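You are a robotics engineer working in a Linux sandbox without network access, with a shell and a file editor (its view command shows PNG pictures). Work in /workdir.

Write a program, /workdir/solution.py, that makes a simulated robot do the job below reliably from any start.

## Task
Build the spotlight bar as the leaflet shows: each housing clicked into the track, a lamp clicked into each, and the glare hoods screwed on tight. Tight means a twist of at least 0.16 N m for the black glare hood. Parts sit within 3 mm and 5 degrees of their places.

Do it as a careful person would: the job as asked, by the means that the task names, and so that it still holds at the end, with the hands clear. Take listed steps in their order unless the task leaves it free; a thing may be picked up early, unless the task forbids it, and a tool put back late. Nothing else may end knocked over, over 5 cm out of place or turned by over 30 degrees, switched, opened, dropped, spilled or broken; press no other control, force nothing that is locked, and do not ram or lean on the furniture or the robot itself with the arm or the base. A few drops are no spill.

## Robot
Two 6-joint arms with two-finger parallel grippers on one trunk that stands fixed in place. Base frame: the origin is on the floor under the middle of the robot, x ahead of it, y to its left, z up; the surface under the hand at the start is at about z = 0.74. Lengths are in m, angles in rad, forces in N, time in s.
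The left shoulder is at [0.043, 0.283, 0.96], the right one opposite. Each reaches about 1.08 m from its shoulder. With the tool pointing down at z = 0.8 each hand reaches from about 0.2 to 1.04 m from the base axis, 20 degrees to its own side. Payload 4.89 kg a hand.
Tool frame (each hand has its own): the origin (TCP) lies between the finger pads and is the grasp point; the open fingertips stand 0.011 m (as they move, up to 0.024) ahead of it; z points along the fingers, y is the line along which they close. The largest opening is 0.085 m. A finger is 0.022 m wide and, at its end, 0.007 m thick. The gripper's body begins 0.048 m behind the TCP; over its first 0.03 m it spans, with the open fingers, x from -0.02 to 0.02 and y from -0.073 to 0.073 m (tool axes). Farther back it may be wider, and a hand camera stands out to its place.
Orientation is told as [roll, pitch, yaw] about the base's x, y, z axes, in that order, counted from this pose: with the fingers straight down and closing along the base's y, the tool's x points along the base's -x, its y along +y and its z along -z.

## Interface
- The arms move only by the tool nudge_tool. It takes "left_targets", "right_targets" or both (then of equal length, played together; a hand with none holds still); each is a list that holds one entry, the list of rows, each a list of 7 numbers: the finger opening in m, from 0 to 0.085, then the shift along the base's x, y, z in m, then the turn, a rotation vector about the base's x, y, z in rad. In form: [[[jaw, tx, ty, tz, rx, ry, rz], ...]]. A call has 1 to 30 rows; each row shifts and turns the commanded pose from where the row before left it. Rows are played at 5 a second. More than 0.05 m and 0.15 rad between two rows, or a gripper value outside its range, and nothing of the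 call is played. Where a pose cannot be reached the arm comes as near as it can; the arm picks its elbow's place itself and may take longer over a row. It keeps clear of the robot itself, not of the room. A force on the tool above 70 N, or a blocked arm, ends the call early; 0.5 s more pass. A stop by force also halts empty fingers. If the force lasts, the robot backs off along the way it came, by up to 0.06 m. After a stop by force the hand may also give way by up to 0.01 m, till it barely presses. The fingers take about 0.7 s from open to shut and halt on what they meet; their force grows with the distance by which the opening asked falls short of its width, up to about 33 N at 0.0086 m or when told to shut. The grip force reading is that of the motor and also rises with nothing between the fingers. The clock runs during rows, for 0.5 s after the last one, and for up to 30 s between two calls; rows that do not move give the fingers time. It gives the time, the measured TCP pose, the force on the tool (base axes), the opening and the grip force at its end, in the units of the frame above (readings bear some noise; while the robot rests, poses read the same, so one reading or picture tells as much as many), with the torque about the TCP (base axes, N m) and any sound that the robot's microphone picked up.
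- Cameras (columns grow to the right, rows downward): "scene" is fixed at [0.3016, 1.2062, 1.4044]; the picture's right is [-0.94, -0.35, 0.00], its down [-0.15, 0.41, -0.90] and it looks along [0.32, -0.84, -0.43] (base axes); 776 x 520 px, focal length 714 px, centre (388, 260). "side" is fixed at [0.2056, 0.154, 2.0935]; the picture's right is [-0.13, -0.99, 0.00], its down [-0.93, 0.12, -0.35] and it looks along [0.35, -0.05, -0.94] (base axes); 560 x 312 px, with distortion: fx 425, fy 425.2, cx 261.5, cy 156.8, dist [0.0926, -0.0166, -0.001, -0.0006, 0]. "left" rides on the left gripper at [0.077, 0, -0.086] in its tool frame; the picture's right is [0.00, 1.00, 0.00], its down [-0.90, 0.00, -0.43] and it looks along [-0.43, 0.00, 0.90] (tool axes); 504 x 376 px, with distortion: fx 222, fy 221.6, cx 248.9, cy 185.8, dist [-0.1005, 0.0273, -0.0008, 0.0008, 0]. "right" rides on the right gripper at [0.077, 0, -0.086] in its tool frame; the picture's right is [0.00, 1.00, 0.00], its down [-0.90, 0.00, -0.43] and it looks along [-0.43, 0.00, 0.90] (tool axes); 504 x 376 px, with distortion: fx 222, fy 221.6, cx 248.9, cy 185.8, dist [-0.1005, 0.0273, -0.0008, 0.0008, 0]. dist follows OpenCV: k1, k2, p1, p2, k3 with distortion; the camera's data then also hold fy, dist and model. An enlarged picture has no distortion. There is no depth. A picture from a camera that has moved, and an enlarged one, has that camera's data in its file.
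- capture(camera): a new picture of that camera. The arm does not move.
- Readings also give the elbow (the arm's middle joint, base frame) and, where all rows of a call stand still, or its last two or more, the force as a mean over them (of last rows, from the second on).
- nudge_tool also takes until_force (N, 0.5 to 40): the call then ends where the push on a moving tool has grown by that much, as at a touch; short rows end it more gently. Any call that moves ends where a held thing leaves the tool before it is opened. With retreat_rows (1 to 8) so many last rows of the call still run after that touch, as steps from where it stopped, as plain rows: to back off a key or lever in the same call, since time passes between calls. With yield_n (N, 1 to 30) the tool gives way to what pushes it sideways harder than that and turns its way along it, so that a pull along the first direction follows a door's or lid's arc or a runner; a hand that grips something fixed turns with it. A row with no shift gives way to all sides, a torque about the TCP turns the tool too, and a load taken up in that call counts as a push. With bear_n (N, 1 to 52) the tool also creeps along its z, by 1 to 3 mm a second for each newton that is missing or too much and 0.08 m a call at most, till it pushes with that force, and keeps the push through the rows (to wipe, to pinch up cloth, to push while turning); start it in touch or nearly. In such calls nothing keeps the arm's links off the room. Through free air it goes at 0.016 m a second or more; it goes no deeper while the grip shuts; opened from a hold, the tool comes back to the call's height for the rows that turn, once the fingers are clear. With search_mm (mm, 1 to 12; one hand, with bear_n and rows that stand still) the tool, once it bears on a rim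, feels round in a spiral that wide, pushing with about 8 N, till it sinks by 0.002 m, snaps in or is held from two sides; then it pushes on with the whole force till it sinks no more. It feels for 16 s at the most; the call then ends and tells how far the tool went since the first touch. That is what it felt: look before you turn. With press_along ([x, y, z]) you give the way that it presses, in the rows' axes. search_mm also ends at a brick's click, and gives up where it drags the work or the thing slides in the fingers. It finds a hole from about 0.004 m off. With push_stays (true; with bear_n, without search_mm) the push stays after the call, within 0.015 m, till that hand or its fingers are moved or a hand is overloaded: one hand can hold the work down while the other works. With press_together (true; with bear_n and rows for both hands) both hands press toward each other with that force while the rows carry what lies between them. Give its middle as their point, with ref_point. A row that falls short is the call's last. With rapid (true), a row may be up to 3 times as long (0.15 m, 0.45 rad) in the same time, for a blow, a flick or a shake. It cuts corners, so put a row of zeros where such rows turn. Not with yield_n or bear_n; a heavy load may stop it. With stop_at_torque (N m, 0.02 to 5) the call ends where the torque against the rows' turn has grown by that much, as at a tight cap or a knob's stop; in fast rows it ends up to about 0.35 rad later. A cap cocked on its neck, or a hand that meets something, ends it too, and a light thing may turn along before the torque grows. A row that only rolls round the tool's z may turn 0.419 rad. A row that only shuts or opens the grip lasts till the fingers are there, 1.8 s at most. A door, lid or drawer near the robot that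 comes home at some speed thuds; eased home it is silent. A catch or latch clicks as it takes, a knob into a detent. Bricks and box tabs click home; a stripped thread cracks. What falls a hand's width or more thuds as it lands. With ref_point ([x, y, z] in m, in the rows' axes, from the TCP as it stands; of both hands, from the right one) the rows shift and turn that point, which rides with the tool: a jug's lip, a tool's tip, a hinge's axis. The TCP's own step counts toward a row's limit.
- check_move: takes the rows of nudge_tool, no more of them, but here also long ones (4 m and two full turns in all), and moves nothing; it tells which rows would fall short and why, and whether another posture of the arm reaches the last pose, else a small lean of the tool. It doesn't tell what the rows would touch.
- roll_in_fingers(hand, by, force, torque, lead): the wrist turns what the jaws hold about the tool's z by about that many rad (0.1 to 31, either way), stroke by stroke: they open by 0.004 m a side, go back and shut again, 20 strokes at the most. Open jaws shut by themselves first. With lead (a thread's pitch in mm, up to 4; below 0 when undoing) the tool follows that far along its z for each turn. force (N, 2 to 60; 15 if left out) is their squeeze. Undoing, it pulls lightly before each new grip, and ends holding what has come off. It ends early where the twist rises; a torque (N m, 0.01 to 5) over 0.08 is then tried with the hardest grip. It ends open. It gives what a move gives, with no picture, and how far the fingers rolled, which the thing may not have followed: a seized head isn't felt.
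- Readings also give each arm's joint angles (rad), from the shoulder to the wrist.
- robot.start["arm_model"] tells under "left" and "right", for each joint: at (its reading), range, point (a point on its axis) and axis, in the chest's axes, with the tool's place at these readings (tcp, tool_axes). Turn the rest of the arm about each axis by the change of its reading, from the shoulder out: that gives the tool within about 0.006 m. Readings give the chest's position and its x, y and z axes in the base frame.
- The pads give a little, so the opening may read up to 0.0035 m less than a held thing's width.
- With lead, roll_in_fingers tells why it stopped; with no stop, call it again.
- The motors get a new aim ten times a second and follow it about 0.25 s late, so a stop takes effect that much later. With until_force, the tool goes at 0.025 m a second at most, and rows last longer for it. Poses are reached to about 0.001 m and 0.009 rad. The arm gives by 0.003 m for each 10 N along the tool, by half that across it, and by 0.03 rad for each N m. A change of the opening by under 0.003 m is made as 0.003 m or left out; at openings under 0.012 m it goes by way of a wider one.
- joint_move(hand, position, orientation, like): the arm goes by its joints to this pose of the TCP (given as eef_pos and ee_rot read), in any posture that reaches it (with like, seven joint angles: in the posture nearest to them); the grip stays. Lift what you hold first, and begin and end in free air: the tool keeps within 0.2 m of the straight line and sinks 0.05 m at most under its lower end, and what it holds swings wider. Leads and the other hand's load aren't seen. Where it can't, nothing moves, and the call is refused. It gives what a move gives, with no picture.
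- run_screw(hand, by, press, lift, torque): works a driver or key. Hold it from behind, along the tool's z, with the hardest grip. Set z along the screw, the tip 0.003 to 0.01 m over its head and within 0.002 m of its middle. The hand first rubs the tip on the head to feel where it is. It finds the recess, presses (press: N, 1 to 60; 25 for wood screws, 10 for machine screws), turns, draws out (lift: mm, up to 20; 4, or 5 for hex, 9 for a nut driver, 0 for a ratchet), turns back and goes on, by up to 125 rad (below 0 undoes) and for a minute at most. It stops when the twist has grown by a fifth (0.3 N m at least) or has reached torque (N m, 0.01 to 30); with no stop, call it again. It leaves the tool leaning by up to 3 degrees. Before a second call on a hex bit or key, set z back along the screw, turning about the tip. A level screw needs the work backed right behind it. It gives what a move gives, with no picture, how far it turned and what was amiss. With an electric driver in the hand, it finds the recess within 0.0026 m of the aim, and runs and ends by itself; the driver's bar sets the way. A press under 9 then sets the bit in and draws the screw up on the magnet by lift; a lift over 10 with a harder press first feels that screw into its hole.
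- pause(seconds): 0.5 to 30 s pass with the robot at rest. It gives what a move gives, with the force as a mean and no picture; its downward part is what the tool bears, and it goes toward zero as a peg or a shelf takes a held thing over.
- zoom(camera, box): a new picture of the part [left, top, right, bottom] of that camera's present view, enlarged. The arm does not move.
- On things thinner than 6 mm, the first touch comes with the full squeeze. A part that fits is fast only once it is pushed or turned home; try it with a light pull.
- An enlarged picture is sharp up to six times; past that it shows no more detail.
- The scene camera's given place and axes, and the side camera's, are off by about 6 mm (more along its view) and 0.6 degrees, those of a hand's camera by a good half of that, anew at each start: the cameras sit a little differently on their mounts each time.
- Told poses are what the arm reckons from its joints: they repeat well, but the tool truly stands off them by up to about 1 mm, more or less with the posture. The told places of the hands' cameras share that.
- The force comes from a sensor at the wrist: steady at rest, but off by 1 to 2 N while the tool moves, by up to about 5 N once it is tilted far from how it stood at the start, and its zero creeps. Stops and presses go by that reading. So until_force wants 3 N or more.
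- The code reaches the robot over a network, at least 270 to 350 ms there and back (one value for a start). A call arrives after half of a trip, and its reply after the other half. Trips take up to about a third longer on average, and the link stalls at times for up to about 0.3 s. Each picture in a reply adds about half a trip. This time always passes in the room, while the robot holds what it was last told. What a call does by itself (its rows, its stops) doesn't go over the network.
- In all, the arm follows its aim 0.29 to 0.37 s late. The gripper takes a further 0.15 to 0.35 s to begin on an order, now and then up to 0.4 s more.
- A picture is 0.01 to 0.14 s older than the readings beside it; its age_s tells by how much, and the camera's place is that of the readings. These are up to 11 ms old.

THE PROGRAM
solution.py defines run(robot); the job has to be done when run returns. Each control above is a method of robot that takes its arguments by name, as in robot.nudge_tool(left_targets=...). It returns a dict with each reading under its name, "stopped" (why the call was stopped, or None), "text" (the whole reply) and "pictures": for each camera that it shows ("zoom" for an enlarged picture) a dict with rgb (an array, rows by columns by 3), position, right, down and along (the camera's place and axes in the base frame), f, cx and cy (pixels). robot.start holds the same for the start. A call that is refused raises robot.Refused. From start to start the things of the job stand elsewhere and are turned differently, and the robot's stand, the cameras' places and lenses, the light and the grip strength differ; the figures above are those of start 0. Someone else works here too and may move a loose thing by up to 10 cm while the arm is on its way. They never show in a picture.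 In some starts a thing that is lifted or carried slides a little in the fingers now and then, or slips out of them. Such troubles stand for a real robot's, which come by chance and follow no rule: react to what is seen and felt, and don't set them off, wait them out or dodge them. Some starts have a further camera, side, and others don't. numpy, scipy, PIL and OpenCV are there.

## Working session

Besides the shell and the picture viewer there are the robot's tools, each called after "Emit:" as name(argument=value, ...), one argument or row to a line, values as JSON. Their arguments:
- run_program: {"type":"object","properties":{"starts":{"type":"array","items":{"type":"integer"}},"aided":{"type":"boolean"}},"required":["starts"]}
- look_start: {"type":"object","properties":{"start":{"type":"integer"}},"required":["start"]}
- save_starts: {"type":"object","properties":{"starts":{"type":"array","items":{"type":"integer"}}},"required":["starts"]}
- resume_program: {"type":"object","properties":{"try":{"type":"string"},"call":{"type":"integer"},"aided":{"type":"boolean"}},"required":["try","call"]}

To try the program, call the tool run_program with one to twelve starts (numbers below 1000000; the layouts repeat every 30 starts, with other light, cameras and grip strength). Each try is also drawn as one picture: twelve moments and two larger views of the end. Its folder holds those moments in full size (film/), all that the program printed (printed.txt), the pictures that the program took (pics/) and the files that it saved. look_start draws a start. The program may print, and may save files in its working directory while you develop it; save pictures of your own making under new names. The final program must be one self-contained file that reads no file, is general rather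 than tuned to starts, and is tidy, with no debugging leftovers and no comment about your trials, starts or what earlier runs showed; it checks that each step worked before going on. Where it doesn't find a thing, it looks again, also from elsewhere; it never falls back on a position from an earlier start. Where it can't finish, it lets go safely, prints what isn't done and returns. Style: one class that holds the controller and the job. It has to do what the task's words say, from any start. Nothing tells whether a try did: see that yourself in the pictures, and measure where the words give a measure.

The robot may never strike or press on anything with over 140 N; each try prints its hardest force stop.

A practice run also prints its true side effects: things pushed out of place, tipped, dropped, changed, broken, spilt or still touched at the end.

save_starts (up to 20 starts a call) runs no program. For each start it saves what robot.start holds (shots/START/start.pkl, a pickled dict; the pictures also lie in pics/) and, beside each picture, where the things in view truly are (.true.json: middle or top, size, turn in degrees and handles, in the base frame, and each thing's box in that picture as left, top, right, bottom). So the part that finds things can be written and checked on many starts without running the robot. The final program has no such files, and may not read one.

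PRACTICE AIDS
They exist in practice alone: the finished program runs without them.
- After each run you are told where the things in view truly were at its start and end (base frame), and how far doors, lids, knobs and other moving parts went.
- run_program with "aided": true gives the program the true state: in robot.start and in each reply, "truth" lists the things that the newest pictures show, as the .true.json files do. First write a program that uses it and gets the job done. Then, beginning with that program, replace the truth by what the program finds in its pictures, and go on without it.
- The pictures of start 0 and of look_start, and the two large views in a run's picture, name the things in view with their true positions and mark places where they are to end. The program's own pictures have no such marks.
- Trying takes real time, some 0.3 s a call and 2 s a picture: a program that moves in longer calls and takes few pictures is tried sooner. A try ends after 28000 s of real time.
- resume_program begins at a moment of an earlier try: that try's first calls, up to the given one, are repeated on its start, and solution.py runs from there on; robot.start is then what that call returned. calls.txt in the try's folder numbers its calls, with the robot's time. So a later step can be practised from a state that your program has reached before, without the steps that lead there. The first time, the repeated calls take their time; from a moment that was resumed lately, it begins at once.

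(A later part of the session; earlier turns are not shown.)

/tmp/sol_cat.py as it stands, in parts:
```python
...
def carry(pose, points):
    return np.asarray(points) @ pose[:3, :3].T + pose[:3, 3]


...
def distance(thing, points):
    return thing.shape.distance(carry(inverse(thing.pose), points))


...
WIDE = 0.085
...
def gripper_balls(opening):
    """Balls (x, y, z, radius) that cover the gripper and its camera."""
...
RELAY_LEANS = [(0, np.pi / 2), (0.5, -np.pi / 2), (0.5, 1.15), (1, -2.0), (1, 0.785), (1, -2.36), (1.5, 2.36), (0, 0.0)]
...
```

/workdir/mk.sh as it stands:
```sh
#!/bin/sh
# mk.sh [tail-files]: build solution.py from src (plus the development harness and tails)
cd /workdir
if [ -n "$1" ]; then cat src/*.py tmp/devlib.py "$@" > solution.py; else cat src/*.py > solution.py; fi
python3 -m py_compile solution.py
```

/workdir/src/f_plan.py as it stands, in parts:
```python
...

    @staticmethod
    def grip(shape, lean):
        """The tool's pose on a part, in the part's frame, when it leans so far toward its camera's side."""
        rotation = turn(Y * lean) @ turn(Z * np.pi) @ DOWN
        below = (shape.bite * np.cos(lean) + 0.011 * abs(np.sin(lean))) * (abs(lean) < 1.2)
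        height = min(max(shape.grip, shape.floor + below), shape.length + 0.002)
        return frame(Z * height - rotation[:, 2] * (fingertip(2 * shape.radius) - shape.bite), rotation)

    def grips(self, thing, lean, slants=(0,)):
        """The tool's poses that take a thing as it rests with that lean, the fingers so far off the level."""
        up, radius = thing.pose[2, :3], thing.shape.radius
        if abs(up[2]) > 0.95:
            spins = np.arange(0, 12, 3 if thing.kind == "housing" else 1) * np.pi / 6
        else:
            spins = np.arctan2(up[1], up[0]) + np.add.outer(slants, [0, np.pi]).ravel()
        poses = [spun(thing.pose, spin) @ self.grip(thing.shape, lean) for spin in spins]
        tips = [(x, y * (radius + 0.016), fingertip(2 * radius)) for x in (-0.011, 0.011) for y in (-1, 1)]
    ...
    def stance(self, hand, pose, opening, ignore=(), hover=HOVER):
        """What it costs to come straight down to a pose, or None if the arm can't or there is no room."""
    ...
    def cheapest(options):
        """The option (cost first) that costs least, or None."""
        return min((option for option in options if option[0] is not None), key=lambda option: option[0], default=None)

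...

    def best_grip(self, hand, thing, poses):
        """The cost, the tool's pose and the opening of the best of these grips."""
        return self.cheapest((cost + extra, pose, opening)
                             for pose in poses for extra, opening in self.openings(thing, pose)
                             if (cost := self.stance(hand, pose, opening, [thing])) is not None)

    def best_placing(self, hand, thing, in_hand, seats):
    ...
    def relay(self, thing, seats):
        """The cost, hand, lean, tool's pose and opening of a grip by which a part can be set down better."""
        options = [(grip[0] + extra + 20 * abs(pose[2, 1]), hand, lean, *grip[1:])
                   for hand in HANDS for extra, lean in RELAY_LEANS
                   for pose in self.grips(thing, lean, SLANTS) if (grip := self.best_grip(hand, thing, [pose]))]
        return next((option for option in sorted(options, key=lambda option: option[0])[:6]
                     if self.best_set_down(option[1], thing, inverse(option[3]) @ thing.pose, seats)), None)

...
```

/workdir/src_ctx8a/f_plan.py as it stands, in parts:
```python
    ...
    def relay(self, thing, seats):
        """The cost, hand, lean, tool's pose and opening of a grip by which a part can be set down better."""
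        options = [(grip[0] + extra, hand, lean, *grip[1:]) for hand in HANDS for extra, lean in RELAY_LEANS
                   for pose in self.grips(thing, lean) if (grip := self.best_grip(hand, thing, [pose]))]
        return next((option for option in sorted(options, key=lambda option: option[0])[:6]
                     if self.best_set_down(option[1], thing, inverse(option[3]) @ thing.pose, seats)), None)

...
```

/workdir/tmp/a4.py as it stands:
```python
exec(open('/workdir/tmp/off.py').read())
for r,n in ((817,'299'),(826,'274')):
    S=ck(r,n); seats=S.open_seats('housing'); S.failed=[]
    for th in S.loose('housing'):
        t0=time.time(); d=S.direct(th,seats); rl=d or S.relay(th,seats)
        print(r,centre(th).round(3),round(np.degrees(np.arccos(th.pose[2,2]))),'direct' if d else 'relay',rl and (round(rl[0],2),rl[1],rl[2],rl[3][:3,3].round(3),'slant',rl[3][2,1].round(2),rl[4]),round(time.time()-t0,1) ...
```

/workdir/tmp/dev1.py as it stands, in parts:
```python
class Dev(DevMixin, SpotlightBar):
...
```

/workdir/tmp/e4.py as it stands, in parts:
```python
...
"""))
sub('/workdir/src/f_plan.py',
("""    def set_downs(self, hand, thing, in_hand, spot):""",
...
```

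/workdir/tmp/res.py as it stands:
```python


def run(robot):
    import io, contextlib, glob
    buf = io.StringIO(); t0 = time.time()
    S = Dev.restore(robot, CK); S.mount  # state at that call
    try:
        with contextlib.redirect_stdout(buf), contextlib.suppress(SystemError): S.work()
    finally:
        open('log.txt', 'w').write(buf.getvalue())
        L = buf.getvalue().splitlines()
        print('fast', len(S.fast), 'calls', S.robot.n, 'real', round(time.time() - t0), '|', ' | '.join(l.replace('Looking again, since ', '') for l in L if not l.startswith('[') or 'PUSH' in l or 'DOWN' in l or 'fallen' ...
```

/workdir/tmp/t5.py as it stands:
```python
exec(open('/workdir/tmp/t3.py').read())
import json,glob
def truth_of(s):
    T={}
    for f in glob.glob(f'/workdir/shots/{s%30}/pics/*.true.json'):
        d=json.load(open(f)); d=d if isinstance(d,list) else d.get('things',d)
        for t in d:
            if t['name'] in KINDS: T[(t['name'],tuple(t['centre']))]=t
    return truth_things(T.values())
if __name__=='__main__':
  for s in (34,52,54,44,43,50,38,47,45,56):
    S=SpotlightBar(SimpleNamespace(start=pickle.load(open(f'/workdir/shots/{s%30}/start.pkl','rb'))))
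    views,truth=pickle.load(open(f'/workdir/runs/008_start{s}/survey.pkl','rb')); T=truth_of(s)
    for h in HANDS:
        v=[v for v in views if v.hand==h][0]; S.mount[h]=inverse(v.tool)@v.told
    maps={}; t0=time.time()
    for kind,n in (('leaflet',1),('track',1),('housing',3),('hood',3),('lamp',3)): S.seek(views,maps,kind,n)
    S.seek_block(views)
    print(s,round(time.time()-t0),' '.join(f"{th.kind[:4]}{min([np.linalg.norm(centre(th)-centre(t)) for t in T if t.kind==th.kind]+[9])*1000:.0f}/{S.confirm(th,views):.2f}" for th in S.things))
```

```bash
cd /workdir; cp src_ctx10a/f_plan.py src/f_plan.py; cat > tmp/e1.py <<'E'
import sys; sys.path.insert(0,'/workdir/tmp'); from sub import sub
sub('src/f_plan.py',('''    def best_grip(self, hand, thing, poses):
        """The cost, the tool's pose and the opening of the best of these grips."""
        widths = 2 * thing.shape.radius + np.array([0.018, 0.009])
        return self.cheapest((cost + extra, pose, opening) for pose in poses for opening, extra in zip(widths, (0, 1))
                             if (cost := self.stance(hand, pose, opening, [thing])) is not None)
''','''    @staticmethod
    def passes(thing, pose, opening):
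        """Tells whether the fingers, opened so far, come straight down to a pose without meeting the thing."""
        balls = gripper_balls(opening)
        places = carry(pose, balls[:, :3]) + np.arange(0, 0.1, 0.008)[:, None, None] * Z
        return bool((distance(thing, places) - balls[:, 3]).min() > 0.002)

    def best_grip(self, hand, thing, poses):
        """The cost, the tool's pose and the opening of the best of these grips."""
        options, usual = [], 2 * thing.shape.radius + np.array([0.018, 0.009])
        for pose in poses:
            openings = usual if self.passes(thing, pose, usual[0]) else [WIDE] * self.passes(thing, pose, WIDE)
            options += [(cost + rank + 20 * abs(pose[2, 1]), pose, opening) for rank, opening in enumerate(openings)
                        if (cost := self.stance(hand, pose, opening, [thing])) is not None]
        return self.cheapest(options)
'''),('''        options = [(grip[0] + extra + 20 * abs(pose[2, 1]), hand, lean, *grip[1:])
                   for hand in HANDS for extra, lean in RELAY_LEANS
''','''        options = [(grip[0] + extra, hand, lean, *grip[1:]) for hand in HANDS for extra, lean in RELAY_LEANS
'''))
E
python3 tmp/e1.py; ./mk.sh; python3 tmp/a4.py; cat tmp/mock.py | head -70; nproc
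```

```text
817 [0.615 0.002 0.762] 89 direct (np.float64(1.9), 'left', 0.785, array([0.596, 0.002, 0.768]), 'slant', np.float64(-0.0), np.float64(0.063)) 0.0
817 [ 0.666 -0.144  0.807] 16 direct (np.float64(1.08), 'right', 0.62, array([ 0.668, -0.144,  0.827]), 'slant', np.float64(0.0), np.float64(0.063)) 0.2
826 [ 0.724 -0.201  0.792] 180 relay (np.float64(3.98), 'right', 2.36, array([ 0.721, -0.205,  0.784]), 'slant', np.float64(-0.0), 0.085) 0.3
exec(open('/workdir/tmp/t5.py').read().split("if __name__")[0])
class Mock(SpotlightBar):
    """kinematics only"""
    def setpose(s,h,pose):
        q=s.solve(h,pose,s.joints(h),spare=0.0)
        if q is None: s.log.append('IKFAIL'); return False
        a=np.zeros(7); a[TURNING]=q; s.now[h+'_joint angles']=a; s.now[h+'_eef_pos']=pose[:3,3].copy(); s.now[h+'_ee_rot']=Rotation.from_matrix(pose[:3,:3]@DOWN).as_euler('xyz'); return True
    def shut_on(s,*a): super().shut_on(*a); return True
    def play(s,h,steps,**k):
        s.calls+=1; s.now['stopped']=None
        assert len(steps)<=30
        for st in steps:
            s.rows+=1; p=s.tool(h); assert np.linalg.norm(st[:3])<=0.05 and np.linalg.norm(st[3:])<=(0.419 if abs(st[3])+abs(st[4])==0 else 0.15),st
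            if not s.setpose(h,frame(p[:3,3]+st[:3],turn(st[3:])@p[:3,:3])): break
        s.now[h+'_width']=s.jaw[h]+0.011*(s.held[h] is not None or s.jaw[h] in (0.037,))
        return True
    def look(s,h,*a): s.pics+=1; return SimpleNamespace(tool=s.tool(h))
    def confirm(s,*a): return 1.0
    def fit(s,*a,**k): return 1.0
    def check_neighbours(s,v): pass
    def is_holding(s,*a): return True
    def measure_load(s,*a): pass
    def click_home(s,*a): return True
    def lower(s,h,by,f):
        if s.held[h]: by-=0.003
        s.slide(h,shifted(s.tool(h),-Z*by)); return False
    def pick(s,th,h,lean,pose,op):
        s.log.append(f'{th.kind[:3]}:{h[0]}{lean:.1f}{"n" if op<2*th.shape.radius+0.01 else ""}'); return super().pick(th,h,lean,pose,op)
    def set_down(s,*a): s.log.append('DOWN'); return super().set_down(*a)
    def press_home(s,*a): return True
    def find_threaded_end(s,*a): return True
    def roll(s,*a,**k):
        super().roll(*a,**k)
        for t in s.known('hood'): t.turned=10*(t in s.built())
        return not k
    def draw_tight(s,*a): return True
    def tighten(s,seat):
        p=s.cheapest(s.swing(h,seat) for h in HANDS); s.log.append('[%s%.1f/%.1f]'%(p[2][0],p[1],np.arccos(-p[3][2,2])) if p else '[none]'); super().tighten(seat)
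    def travel(s,h,g):
        ok=super().travel(h,g)
        if not ok: s.log.append('NOWAY')
        return ok
LEAF=pickle.load(open('/workdir/tmp/leaf.pkl','rb')) if os.path.exists('/workdir/tmp/leaf.pkl') else {}
def setup(s):
    S=Mock(SimpleNamespace(start=pickle.load(open(f'/workdir/shots/{s}/start.pkl','rb')))); S.calls=S.pics=S.rows=0; S.log=[]
    T=truth_of(s); S.track=next(t for t in T if t.kind=='track'); S.things=T
    if not S.known('leaflet') and s in LEAF: S.things.append(Thing('leaflet',LEAF[s]))
    return S
if __name__=='__main__':
  for s in map(int,sys.argv[1:]):
    S=setup(s); t0=time.time(); n=[len(S.known(k)) for k in ('leaflet','housing','lamp','hood','block')]
    try:
        S.survey(FIRST_SURVEY)
        for h in HANDS[::-1]:
            p=S.pics; S.calibrate(h); S.log.append(f'cal{S.pics-p}')
        while S.next_step(): assert len(S.log)<60
        for h in HANDS: S.make_way(h)
        res='ok'
    except Trouble as e: res='TROUBLE '+str(e)
    print(s,n,res,f'{time.time()-t0:.0f}s',S.calls,S.pics,S.rows,' '.join(S.log),flush=True)
2
```

```bash
cd /workdir; (python3 tmp/mock.py $(seq 0 29) > tmp/mock.out 2>&1 &) ; cat tmp/devlib.py | head -70; (cat tmp/res.py; cat <<'E'


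CK = '/workdir/runs/038_start826/ck_274.pkl'
_next = Dev.next_step
Dev.next_step = lambda s: len(s.fast) < 3 and _next(s)
E
) > tmp/res1.py; ./mk.sh tmp/dev1.py tmp/res1.py; sed -n 270,276p runs/038_start826/calls.txt | cut -c1-150
```

```text
# ====================================================================== development harness
import pickle, time, os, copy
np.set_printoptions(precision=4, suppress=True, linewidth=200)
KINDS = {'white lighting track': 'track', 'white spot housing': 'housing', 'reflector lamp': 'lamp',
         'black glare hood': 'hood', 'leaflet': 'leaflet', 'wooden lamp block': 'block'}


def truth_things(truth):
    out = []
    for t in truth:
        k = KINDS[t['name']]; c = np.array(t['centre']); R = turn(Z * np.radians(t['yaw']))
        if k == 'housing' and t['tilt'] > 45:
            R = R @ turn(X * np.pi / 2); p = frame(c - R @ PARTS[k].middle, R); p[2, 3] = 0.7625
        elif k == 'leaflet':
            R = R @ turn(Z * np.pi / 2); p = frame(c - R @ X * 0.0965, R); p[2, 3] = 0.74
        elif k == 'block':
            p = frame([c[0], c[1], 0.74], R @ turn(Z * np.pi / 2))
        else:
            p = frame([c[0], c[1], t['foot_top_z'][0]], R)
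        out.append(Thing(k, p))
    return out


class Tap:
    def __init__(s, robot, n=0):
        s._r = robot; s.start = robot.start; s.Refused = robot.Refused; s.n = n; s.log = open('tap.txt', 'a')

    def __getattr__(s, name):
        f = getattr(s._r, name)

        def g(**k):
            o = f(**k); s.n += 1
            h = k.get('hand') or k.get('camera') or ('left' if 'left_targets' in k else 'right')
            if h not in HANDS: h = 'left'
            rows = k.get(h + '_targets')
            arg = {a: b for a, b in k.items() if not a.endswith('targets')}
            if rows: arg['rows'] = (len(rows[0]), np.round(rows[0][-1][0], 4).item(), np.round(np.sum(rows[0], 0)[1:], 4).tolist())
            extra = [l for l in o['text'].split('\n') if not l.startswith(('left_', 'right_', 'clock', 'chest')) and 'joints allow' not in l]
            if name in ('capture', 'zoom'):
                s.log.write(f"{s.n} {name} {h}\n")
            else:
                s.log.write(f"{s.n} t={o.get('clock')} {name} {h} {arg} -> p{o.get(h+'_eef_pos')} r{o.get(h+'_ee_rot')} F{o.get(h+'_contact_force')} T{o.get(h+'_torque')} w{o.get(h+'_width')} g{o.get(h+'_finger_force')} stop={o.get('stopped')} {extra}\n")
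            s.log.flush()
            return o
        return g


def draw(S, view, things, hiding=()):
    im = np.ascontiguousarray(view.image.clip(0, 255).astype(np.uint8))
    for th in things:
        m = SpotlightBar.match(S, th, view, 0.0007, [t for t in list(things) + list(hiding) if t is not th])
        if m:
            for p, g in zip(m.places, m.good):
                cv2.circle(im, (int(p[0] * 16), int(p[1] * 16)), 14, (0, 255, 0) if g else (255, 0, 0), -1, cv2.LINE_AA, 4)
    return im


def picfile(d, n):
    import glob
    calls = [int(l.split()[0]) for l in open(d + '/tap.txt') if l.split()[1] in ('capture', 'zoom')]
    files = sorted((f for f in glob.glob(d + '/pics/*.png') if '/000_' not in f), key=lambda f: int(os.path.basename(f).split('_')[0]))
    return files[len(files) - len(calls) + calls.index(n)]


class DevMixin:
    def snap(s, view, things, name):
        cv2.imwrite(f'v_{s.robot.n:03d}_{name}.png', draw(s, view, things)[..., ::-1])

270 778.3 s nudge_tool
271 781.0 s nudge_tool
272 783.4 s nudge_tool
273 785.4 s nudge_tool
274 787.5 s nudge_tool
275 794.2 s nudge_tool
276 799.5 s nudge_tool
```

Emit:
resume_program(
  try="038_start826",
  call=274,
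)

```text
start 826: the program ran to its end; ended at 907 s after 47 calls; force stops 0; side effects: none; picture: runs/039_start826/film.png
truly, at the start (base frame, m): white lighting track middle [0.718, 0.048, 0.753], turned 89.0 degrees; white spot housing middle [0.722, 0.357, 0.762], turned 8.0 degrees; white spot housing middle [0.589, 0.371, 0.762], turned 15.0 degrees; white spot housing middle [0.564, 0.105, 0.762], turned 141.0 degrees; reflector lamp middle [0.589, -0.316, 0.782], turned -93.0 degrees; reflector lamp middle [0.657, -0.32, 0.782], turned -93.0 degrees; reflector lamp middle [0.725, -0.325, 0.782], turned -93.0 degrees; black glare hood middle [0.454, -0.075, 0.762], turned 90.0 degrees; black glare hood middle [0.81, 0.094, 0.762], turned -72.0 degrees; black glare hood middle [0.871, -0.236, 0.762], turned -61.0 degrees; wooden lamp block middle [0.657, -0.32, 0.757], turned -93.0 degrees
truly, at the end (base frame, m): white lighting track middle [0.718, 0.048, 0.753], turned 90.0 degrees; white spot housing middle [0.718, 0.048, 0.8], turned -91.0 degrees; white spot housing middle [0.717, -0.077, 0.8], turned 90.0 degrees; white spot housing middle [0.719, 0.173, 0.8], turned 89.0 degrees; reflector lamp middle [0.589, -0.316, 0.782], turned -93.0 degrees; reflector lamp middle [0.657, -0.32, 0.782], turned -93.0 degrees; reflector lamp middle [0.725, -0.325, 0.782], turned -93.0 degrees; black glare hood middle [0.454, -0.075, 0.762], turned 90.0 degrees; black glare hood middle [0.81, 0.094, 0.762], turned -72.0 degrees; black glare hood middle [0.871, -0.236, 0.762], turned -61.0 degrees
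fast 3 calls 321 real 156 | [298] SET DOWN | Not done: 3 of the 3 lamps not clicked in. | Not done: 3 of the 3 hoods not screwed on.
```

```bash
cd /workdir; sed -i 's#038_start826/ck_274#038_start817/ck_303_r#' tmp/res1.py; ./mk.sh tmp/dev1.py tmp/res1.py; cut -c1-170 tmp/mock.out
```

```text
0 [0, 3, 3, 3, 1] ok 12s 146 57 1366 cal5 cal5 hou:l0.8 hou:l0.8 hou:l0.9 lam:r0.0 lam:l0.0 lam:r0.0 hoo:l0.0 [l4.5/0.0] hoo:l0.0 [l4.5/0.0] hoo:r0.0 [l4.5/0.0]
1 [0, 3, 3, 3, 1] ok 10s 154 58 1359 cal5 cal5 hou:l0.8 hou:l0.8 hou:l-2.4 DOWN hou:l0.8 lam:r0.0 lam:r0.0 lam:r0.0 hoo:l0.0 [r4.5/0.0] hoo:r0.0 [r4.5/0.0] hoo:r0.0 [l4.5
2 [0, 3, 3, 3, 1] ok 9s 145 57 1342 cal5 cal5 hou:l0.8 hou:l0.8 hou:l0.8 lam:r0.0 lam:l0.0 lam:l0.0 hoo:r0.0 [r4.5/0.0] hoo:l0.0 [l4.5/0.0] hoo:r0.3 [l4.5/0.0]
3 [1, 3, 3, 3, 1] ok 8s 152 58 1285 cal5 cal5 hou:l0.8 hou:l0.8 hou:l1.6 DOWN hou:l0.8 lam:r0.0 lam:r0.0 lam:r0.0 hoo:l0.0 [r4.5/0.0] hoo:r0.0 [l4.5/0.0] hoo:l0.0 [l4.5/0
4 [1, 3, 3, 3, 1] ok 8s 145 57 1301 cal5 cal5 hou:r0.8 hou:r0.8 hou:l0.8 lam:r0.0 lam:r0.0 lam:r0.0 hoo:r0.0 [r4.5/0.0] hoo:l0.0 [r4.5/0.0] hoo:r0.0 [l4.5/0.0]
5 [0, 3, 3, 3, 1] ok 9s 144 57 1284 cal5 cal5 hou:l0.8 hou:l0.8 hou:l0.9 lam:r0.0 lam:r0.0 lam:r0.0 hoo:l0.0 [r4.5/0.0] hoo:r0.0 [l4.5/0.0] hoo:r0.0 [r4.5/0.0]
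6 [0, 3, 3, 3, 1] ok 8s 146 57 1276 cal5 cal5 hou:l0.8 hou:l0.8 hou:l0.8 lam:r0.0 lam:r0.0 lam:r0.3 hoo:l0.0 [r4.5/0.0] hoo:r0.0 [r4.5/0.0] hoo:l0.0 [l4.5/0.0]
7 [0, 3, 3, 3, 1] ok 12s 155 58 1342 cal5 cal5 hou:l0.8 hou:l0.9 hou:l1.6 DOWN hou:l0.8 lam:r0.0 lam:r0.0 lam:r0.0 hoo:l0.0 [r4.5/0.0] hoo:r0.0 [r4.5/0.0] hoo:r0.0 [r4.5/
8 [1, 3, 3, 3, 1] ok 8s 147 57 1307 cal5 cal5 hou:l0.8 hou:r0.8 hou:l0.9 lam:r0.0 lam:r0.0 lam:r0.0 hoo:r0.0 [l4.5/0.0] hoo:l0.0 [r4.5/0.0] hoo:r0.0 [r4.5/0.0]
9 [0, 3, 3, 3, 1] ok 8s 143 57 1235 cal5 cal5 hou:l0.8 hou:l0.8 hou:l0.8 lam:r0.0 lam:r0.0 lam:r0.0 hoo:r0.0 [r4.5/0.0] hoo:l0.0 [l4.5/0.0] hoo:l0.0 [l4.5/0.0]
10 [0, 3, 3, 3, 1] ok 8s 143 56 1259 cal5 cal4 hou:r0.8 hou:l0.8 hou:l0.8 lam:r0.0 lam:r0.0 lam:r0.3 hoo:r0.0 [r4.5/0.0] hoo:r0.0 [r4.5/0.0] hoo:l0.3 [l2.1/0.4]
11 [0, 3, 3, 3, 1] ok 8s 145 57 1291 cal5 cal5 hou:l0.8 hou:l0.8 hou:l0.8 lam:r0.0 lam:r0.3 lam:l0.3 hoo:l0.0 [l4.5/0.0] hoo:r0.0 [l4.5/0.0] hoo:l0.0 [l4.5/0.0]
12 [0, 3, 3, 3, 1] ok 7s 142 57 1250 cal5 cal5 hou:l0.8 hou:l0.8 hou:l0.8 lam:r0.0 lam:r0.0 lam:r0.0 hoo:r0.0 [r4.5/0.0] hoo:l0.0 [l4.5/0.0] hoo:l0.0 [r4.5/0.0]
13 [0, 3, 3, 3, 1] ok 8s 151 58 1292 cal5 cal5 hou:l0.8 hou:l0.9 hou:l1.6 DOWN hou:l0.8 lam:r0.0 lam:r0.0 lam:l0.3 hoo:l0.0 [l4.5/0.0] hoo:l0.0 [l4.5/0.0] hoo:l0.0 [l4.5/
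14 [0, 3, 3, 3, 1] ok 8s 143 57 1246 cal5 cal5 hou:l0.8 hou:l0.8 hou:l0.8 lam:r0.0 lam:r0.3 lam:r0.6 hoo:l0.0 [l4.5/0.0] hoo:l0.0 [l4.5/0.0] hoo:r0.0 [r4.5/0.0]
15 [1, 3, 3, 3, 1] ok 8s 143 57 1304 cal5 cal5 hou:l0.8 hou:l0.9 hou:r0.8 lam:r0.0 lam:r0.0 lam:r0.0 hoo:l0.0 [l4.5/0.0] hoo:l0.0 [r4.5/0.0] hoo:r0.0 [r4.5/0.0]
16 [0, 3, 3, 3, 1] ok 8s 145 57 1337 cal5 cal5 hou:l0.8 hou:l0.8 hou:l0.9 lam:r0.0 lam:r0.0 lam:r0.3 hoo:l0.0 [l4.5/0.0] hoo:r0.0 [l4.5/0.0] hoo:r0.3 [l4.5/0.0]
17 [1, 3, 3, 3, 1] ok 9s 156 58 1371 cal5 cal5 hou:r0.8 hou:l0.8 hou:l1.6 DOWN hou:l0.8 lam:r0.0 lam:r0.0 lam:r0.0 hoo:l0.0 [l4.5/0.0] hoo:l0.0 [r4.5/0.0] hoo:l0.0 [r4.5/
18 [0, 3, 3, 3, 1] ok 8s 146 57 1295 cal5 cal5 hou:l0.8 hou:l0.8 hou:l0.8 lam:l0.0 lam:r0.0 lam:r0.0 hoo:l0.0 [l4.5/0.0] hoo:r0.0 [l4.5/0.0] hoo:r0.0 [r4.5/0.0]
19 [0, 3, 3, 3, 1] ok 8s 143 57 1263 cal5 cal5 hou:l0.8 hou:l0.8 hou:l0.8 lam:r0.0 lam:r0.0 lam:r0.0 hoo:r0.0 [l4.5/0.0] hoo:l0.0 [r4.5/0.0] hoo:r0.0 [r4.5/0.0]
20 [0, 3, 3, 3, 1] ok 9s 163 59 1389 cal5 cal5 hou:l0.8 hou:r1.6 DOWN hou:r0.8 hou:r1.6 DOWN hou:r0.8 lam:r0.0 lam:r0.0 lam:r0.0 hoo:l0.0 [r4.5/0.0] hoo:r0.0 [l4.5/0.0] h
21 [0, 3, 3, 3, 1] ok 7s 152 58 1312 cal5 cal5 hou:l0.8 hou:l0.8 hou:l1.6 DOWN hou:l0.8 lam:r0.0 lam:r0.0 lam:l0.3 hoo:r0.0 [r4.5/0.0] hoo:l0.0 [l4.5/0.0] hoo:l0.0 [l4.5/
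22 [0, 3, 3, 3, 1] ok 7s 141 57 1190 cal5 cal5 hou:l0.8 hou:l0.8 hou:l0.8 lam:r0.0 lam:r0.0 lam:r0.0 hoo:r0.0 [r4.5/0.0] hoo:r0.0 [r4.5/0.0] hoo:r0.0 [r4.5/0.0]
23 [0, 3, 3, 3, 1] ok 9s 154 58 1342 cal5 cal5 hou:l0.8 hou:l0.8 hou:l1.6 DOWN hou:l0.8 lam:l0.0 lam:r0.0 lam:l0.0 hoo:l0.0 [l4.5/0.0] hoo:r0.0 [r4.5/0.0] hoo:l0.0 [l4.5/
24 [0, 3, 3, 3, 1] ok 10s 162 59 1416 cal5 cal5 hou:l0.8 hou:l-2.4 DOWN hou:r0.8 hou:l1.6 DOWN hou:r0.8 lam:r0.0 lam:r0.0 lam:r0.0 hoo:l0.0 [l4.5/0.0] hoo:l0.0 [r4.5/0.0]
25 [0, 3, 3, 3, 1] ok 8s 156 58 1374 cal5 cal5 hou:l0.8 hou:r0.8 hou:l1.6 DOWN hou:r0.8 lam:r0.0 lam:r0.0 lam:r0.0 hoo:l0.0 [l4.5/0.0] hoo:r0.0 [r4.5/0.0] hoo:r0.0 [l4.5/
26 [0, 3, 3, 3, 1] ok 8s 154 58 1376 cal5 cal5 hou:l0.8 hou:l0.8 hou:l-2.0 DOWN hou:l0.8 lam:r0.0 lam:r0.0 lam:r0.3 hoo:l0.0 [l4.5/0.0] hoo:l0.0 [l4.5/0.0] hoo:l0.0 [r4.5
27 [0, 3, 3, 3, 1] ok 7s 144 57 1298 cal5 cal5 hou:r0.8 hou:l0.8 hou:l0.8 lam:r0.0 lam:r0.0 lam:r0.0 hoo:r0.0 [r4.5/0.0] hoo:l0.0 [l4.5/0.0] hoo:l0.0 [r4.5/0.0]
28 [1, 3, 3, 3, 1] ok 8s 148 57 1343 cal5 cal5 hou:l0.8 hou:l0.8 hou:r0.8 lam:l0.0 lam:r0.0 lam:l0.0 hoo:l0.0 [r4.5/0.0] hoo:r0.0 [l4.5/0.0] hoo:l0.0 [l4.5/0.0]
29 [0, 3, 3, 3, 1] ok 7s 144 57 1280 cal5 cal5 hou:l0.8 hou:l0.8 hou:l0.8 lam:r0.0 lam:r0.0 lam:r0.0 hoo:l0.0 [r4.5/0.0] hoo:r0.0 [l4.5/0.0] hoo:r0.0 [r4.5/0.0]
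```

Emit:
resume_program(
  try="038_start817",
  call=303,
)

```text
start 817: the program ran to its end; ended at 942 s after 53 calls; force stops 0; side effects: none; picture: runs/040_start817/film.png
truly, at the start (base frame, m): white lighting track middle [0.657, -0.144, 0.753], turned -2.0 degrees; white spot housing middle [0.845, -0.005, 0.762], turned -146.0 degrees; white spot housing middle [0.776, 0.111, 0.762], turned 91.0 degrees; white spot housing middle [0.868, 0.256, 0.762], turned -116.0 degrees; reflector lamp middle [0.763, -0.316, 0.782], turned -84.0 degrees; reflector lamp middle [0.831, -0.308, 0.782], turned -84.0 degrees; reflector lamp middle [0.898, -0.301, 0.782], turned -84.0 degrees; black glare hood middle [0.577, 0.145, 0.762], turned 74.0 degrees; black glare hood middle [0.581, -0.007, 0.762], turned 11.0 degrees; black glare hood middle [0.715, 0.008, 0.762], turned -130.0 degrees
truly, at the end (base frame, m): white lighting track middle [0.658, -0.144, 0.753], turned -2.0 degrees; white spot housing middle [0.533, -0.14, 0.8], turned -2.0 degrees; white spot housing middle [0.658, -0.144, 0.8], turned -2.0 degrees; white spot housing middle [0.783, -0.148, 0.8], turned 178.0 degrees; reflector lamp middle [0.763, -0.316, 0.782], turned -84.0 degrees; reflector lamp middle [0.831, -0.308, 0.782], turned -84.0 degrees; reflector lamp middle [0.898, -0.301, 0.782], turned -84.0 degrees; black glare hood middle [0.577, 0.145, 0.762], turned 74.0 degrees; black glare hood middle [0.539, 0.003, 0.762], turned 11.0 degrees; black glare hood middle [0.71, -0.005, 0.762], turned -125.0 degrees
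fast 3 calls 356 real 144 | Not done: 3 of the 3 lamps not clicked in. | Not done: 3 of the 3 hoods not screwed on.
```

```bash
cd /workdir; ./mk.sh; cp solution.py tmp/clean_041.py; cp -r src src_ctx10b; awk 'length>120' solution.py | wc -l; ./mk.sh tmp/dev1.py tmp/sab.py
```

```text
0
```

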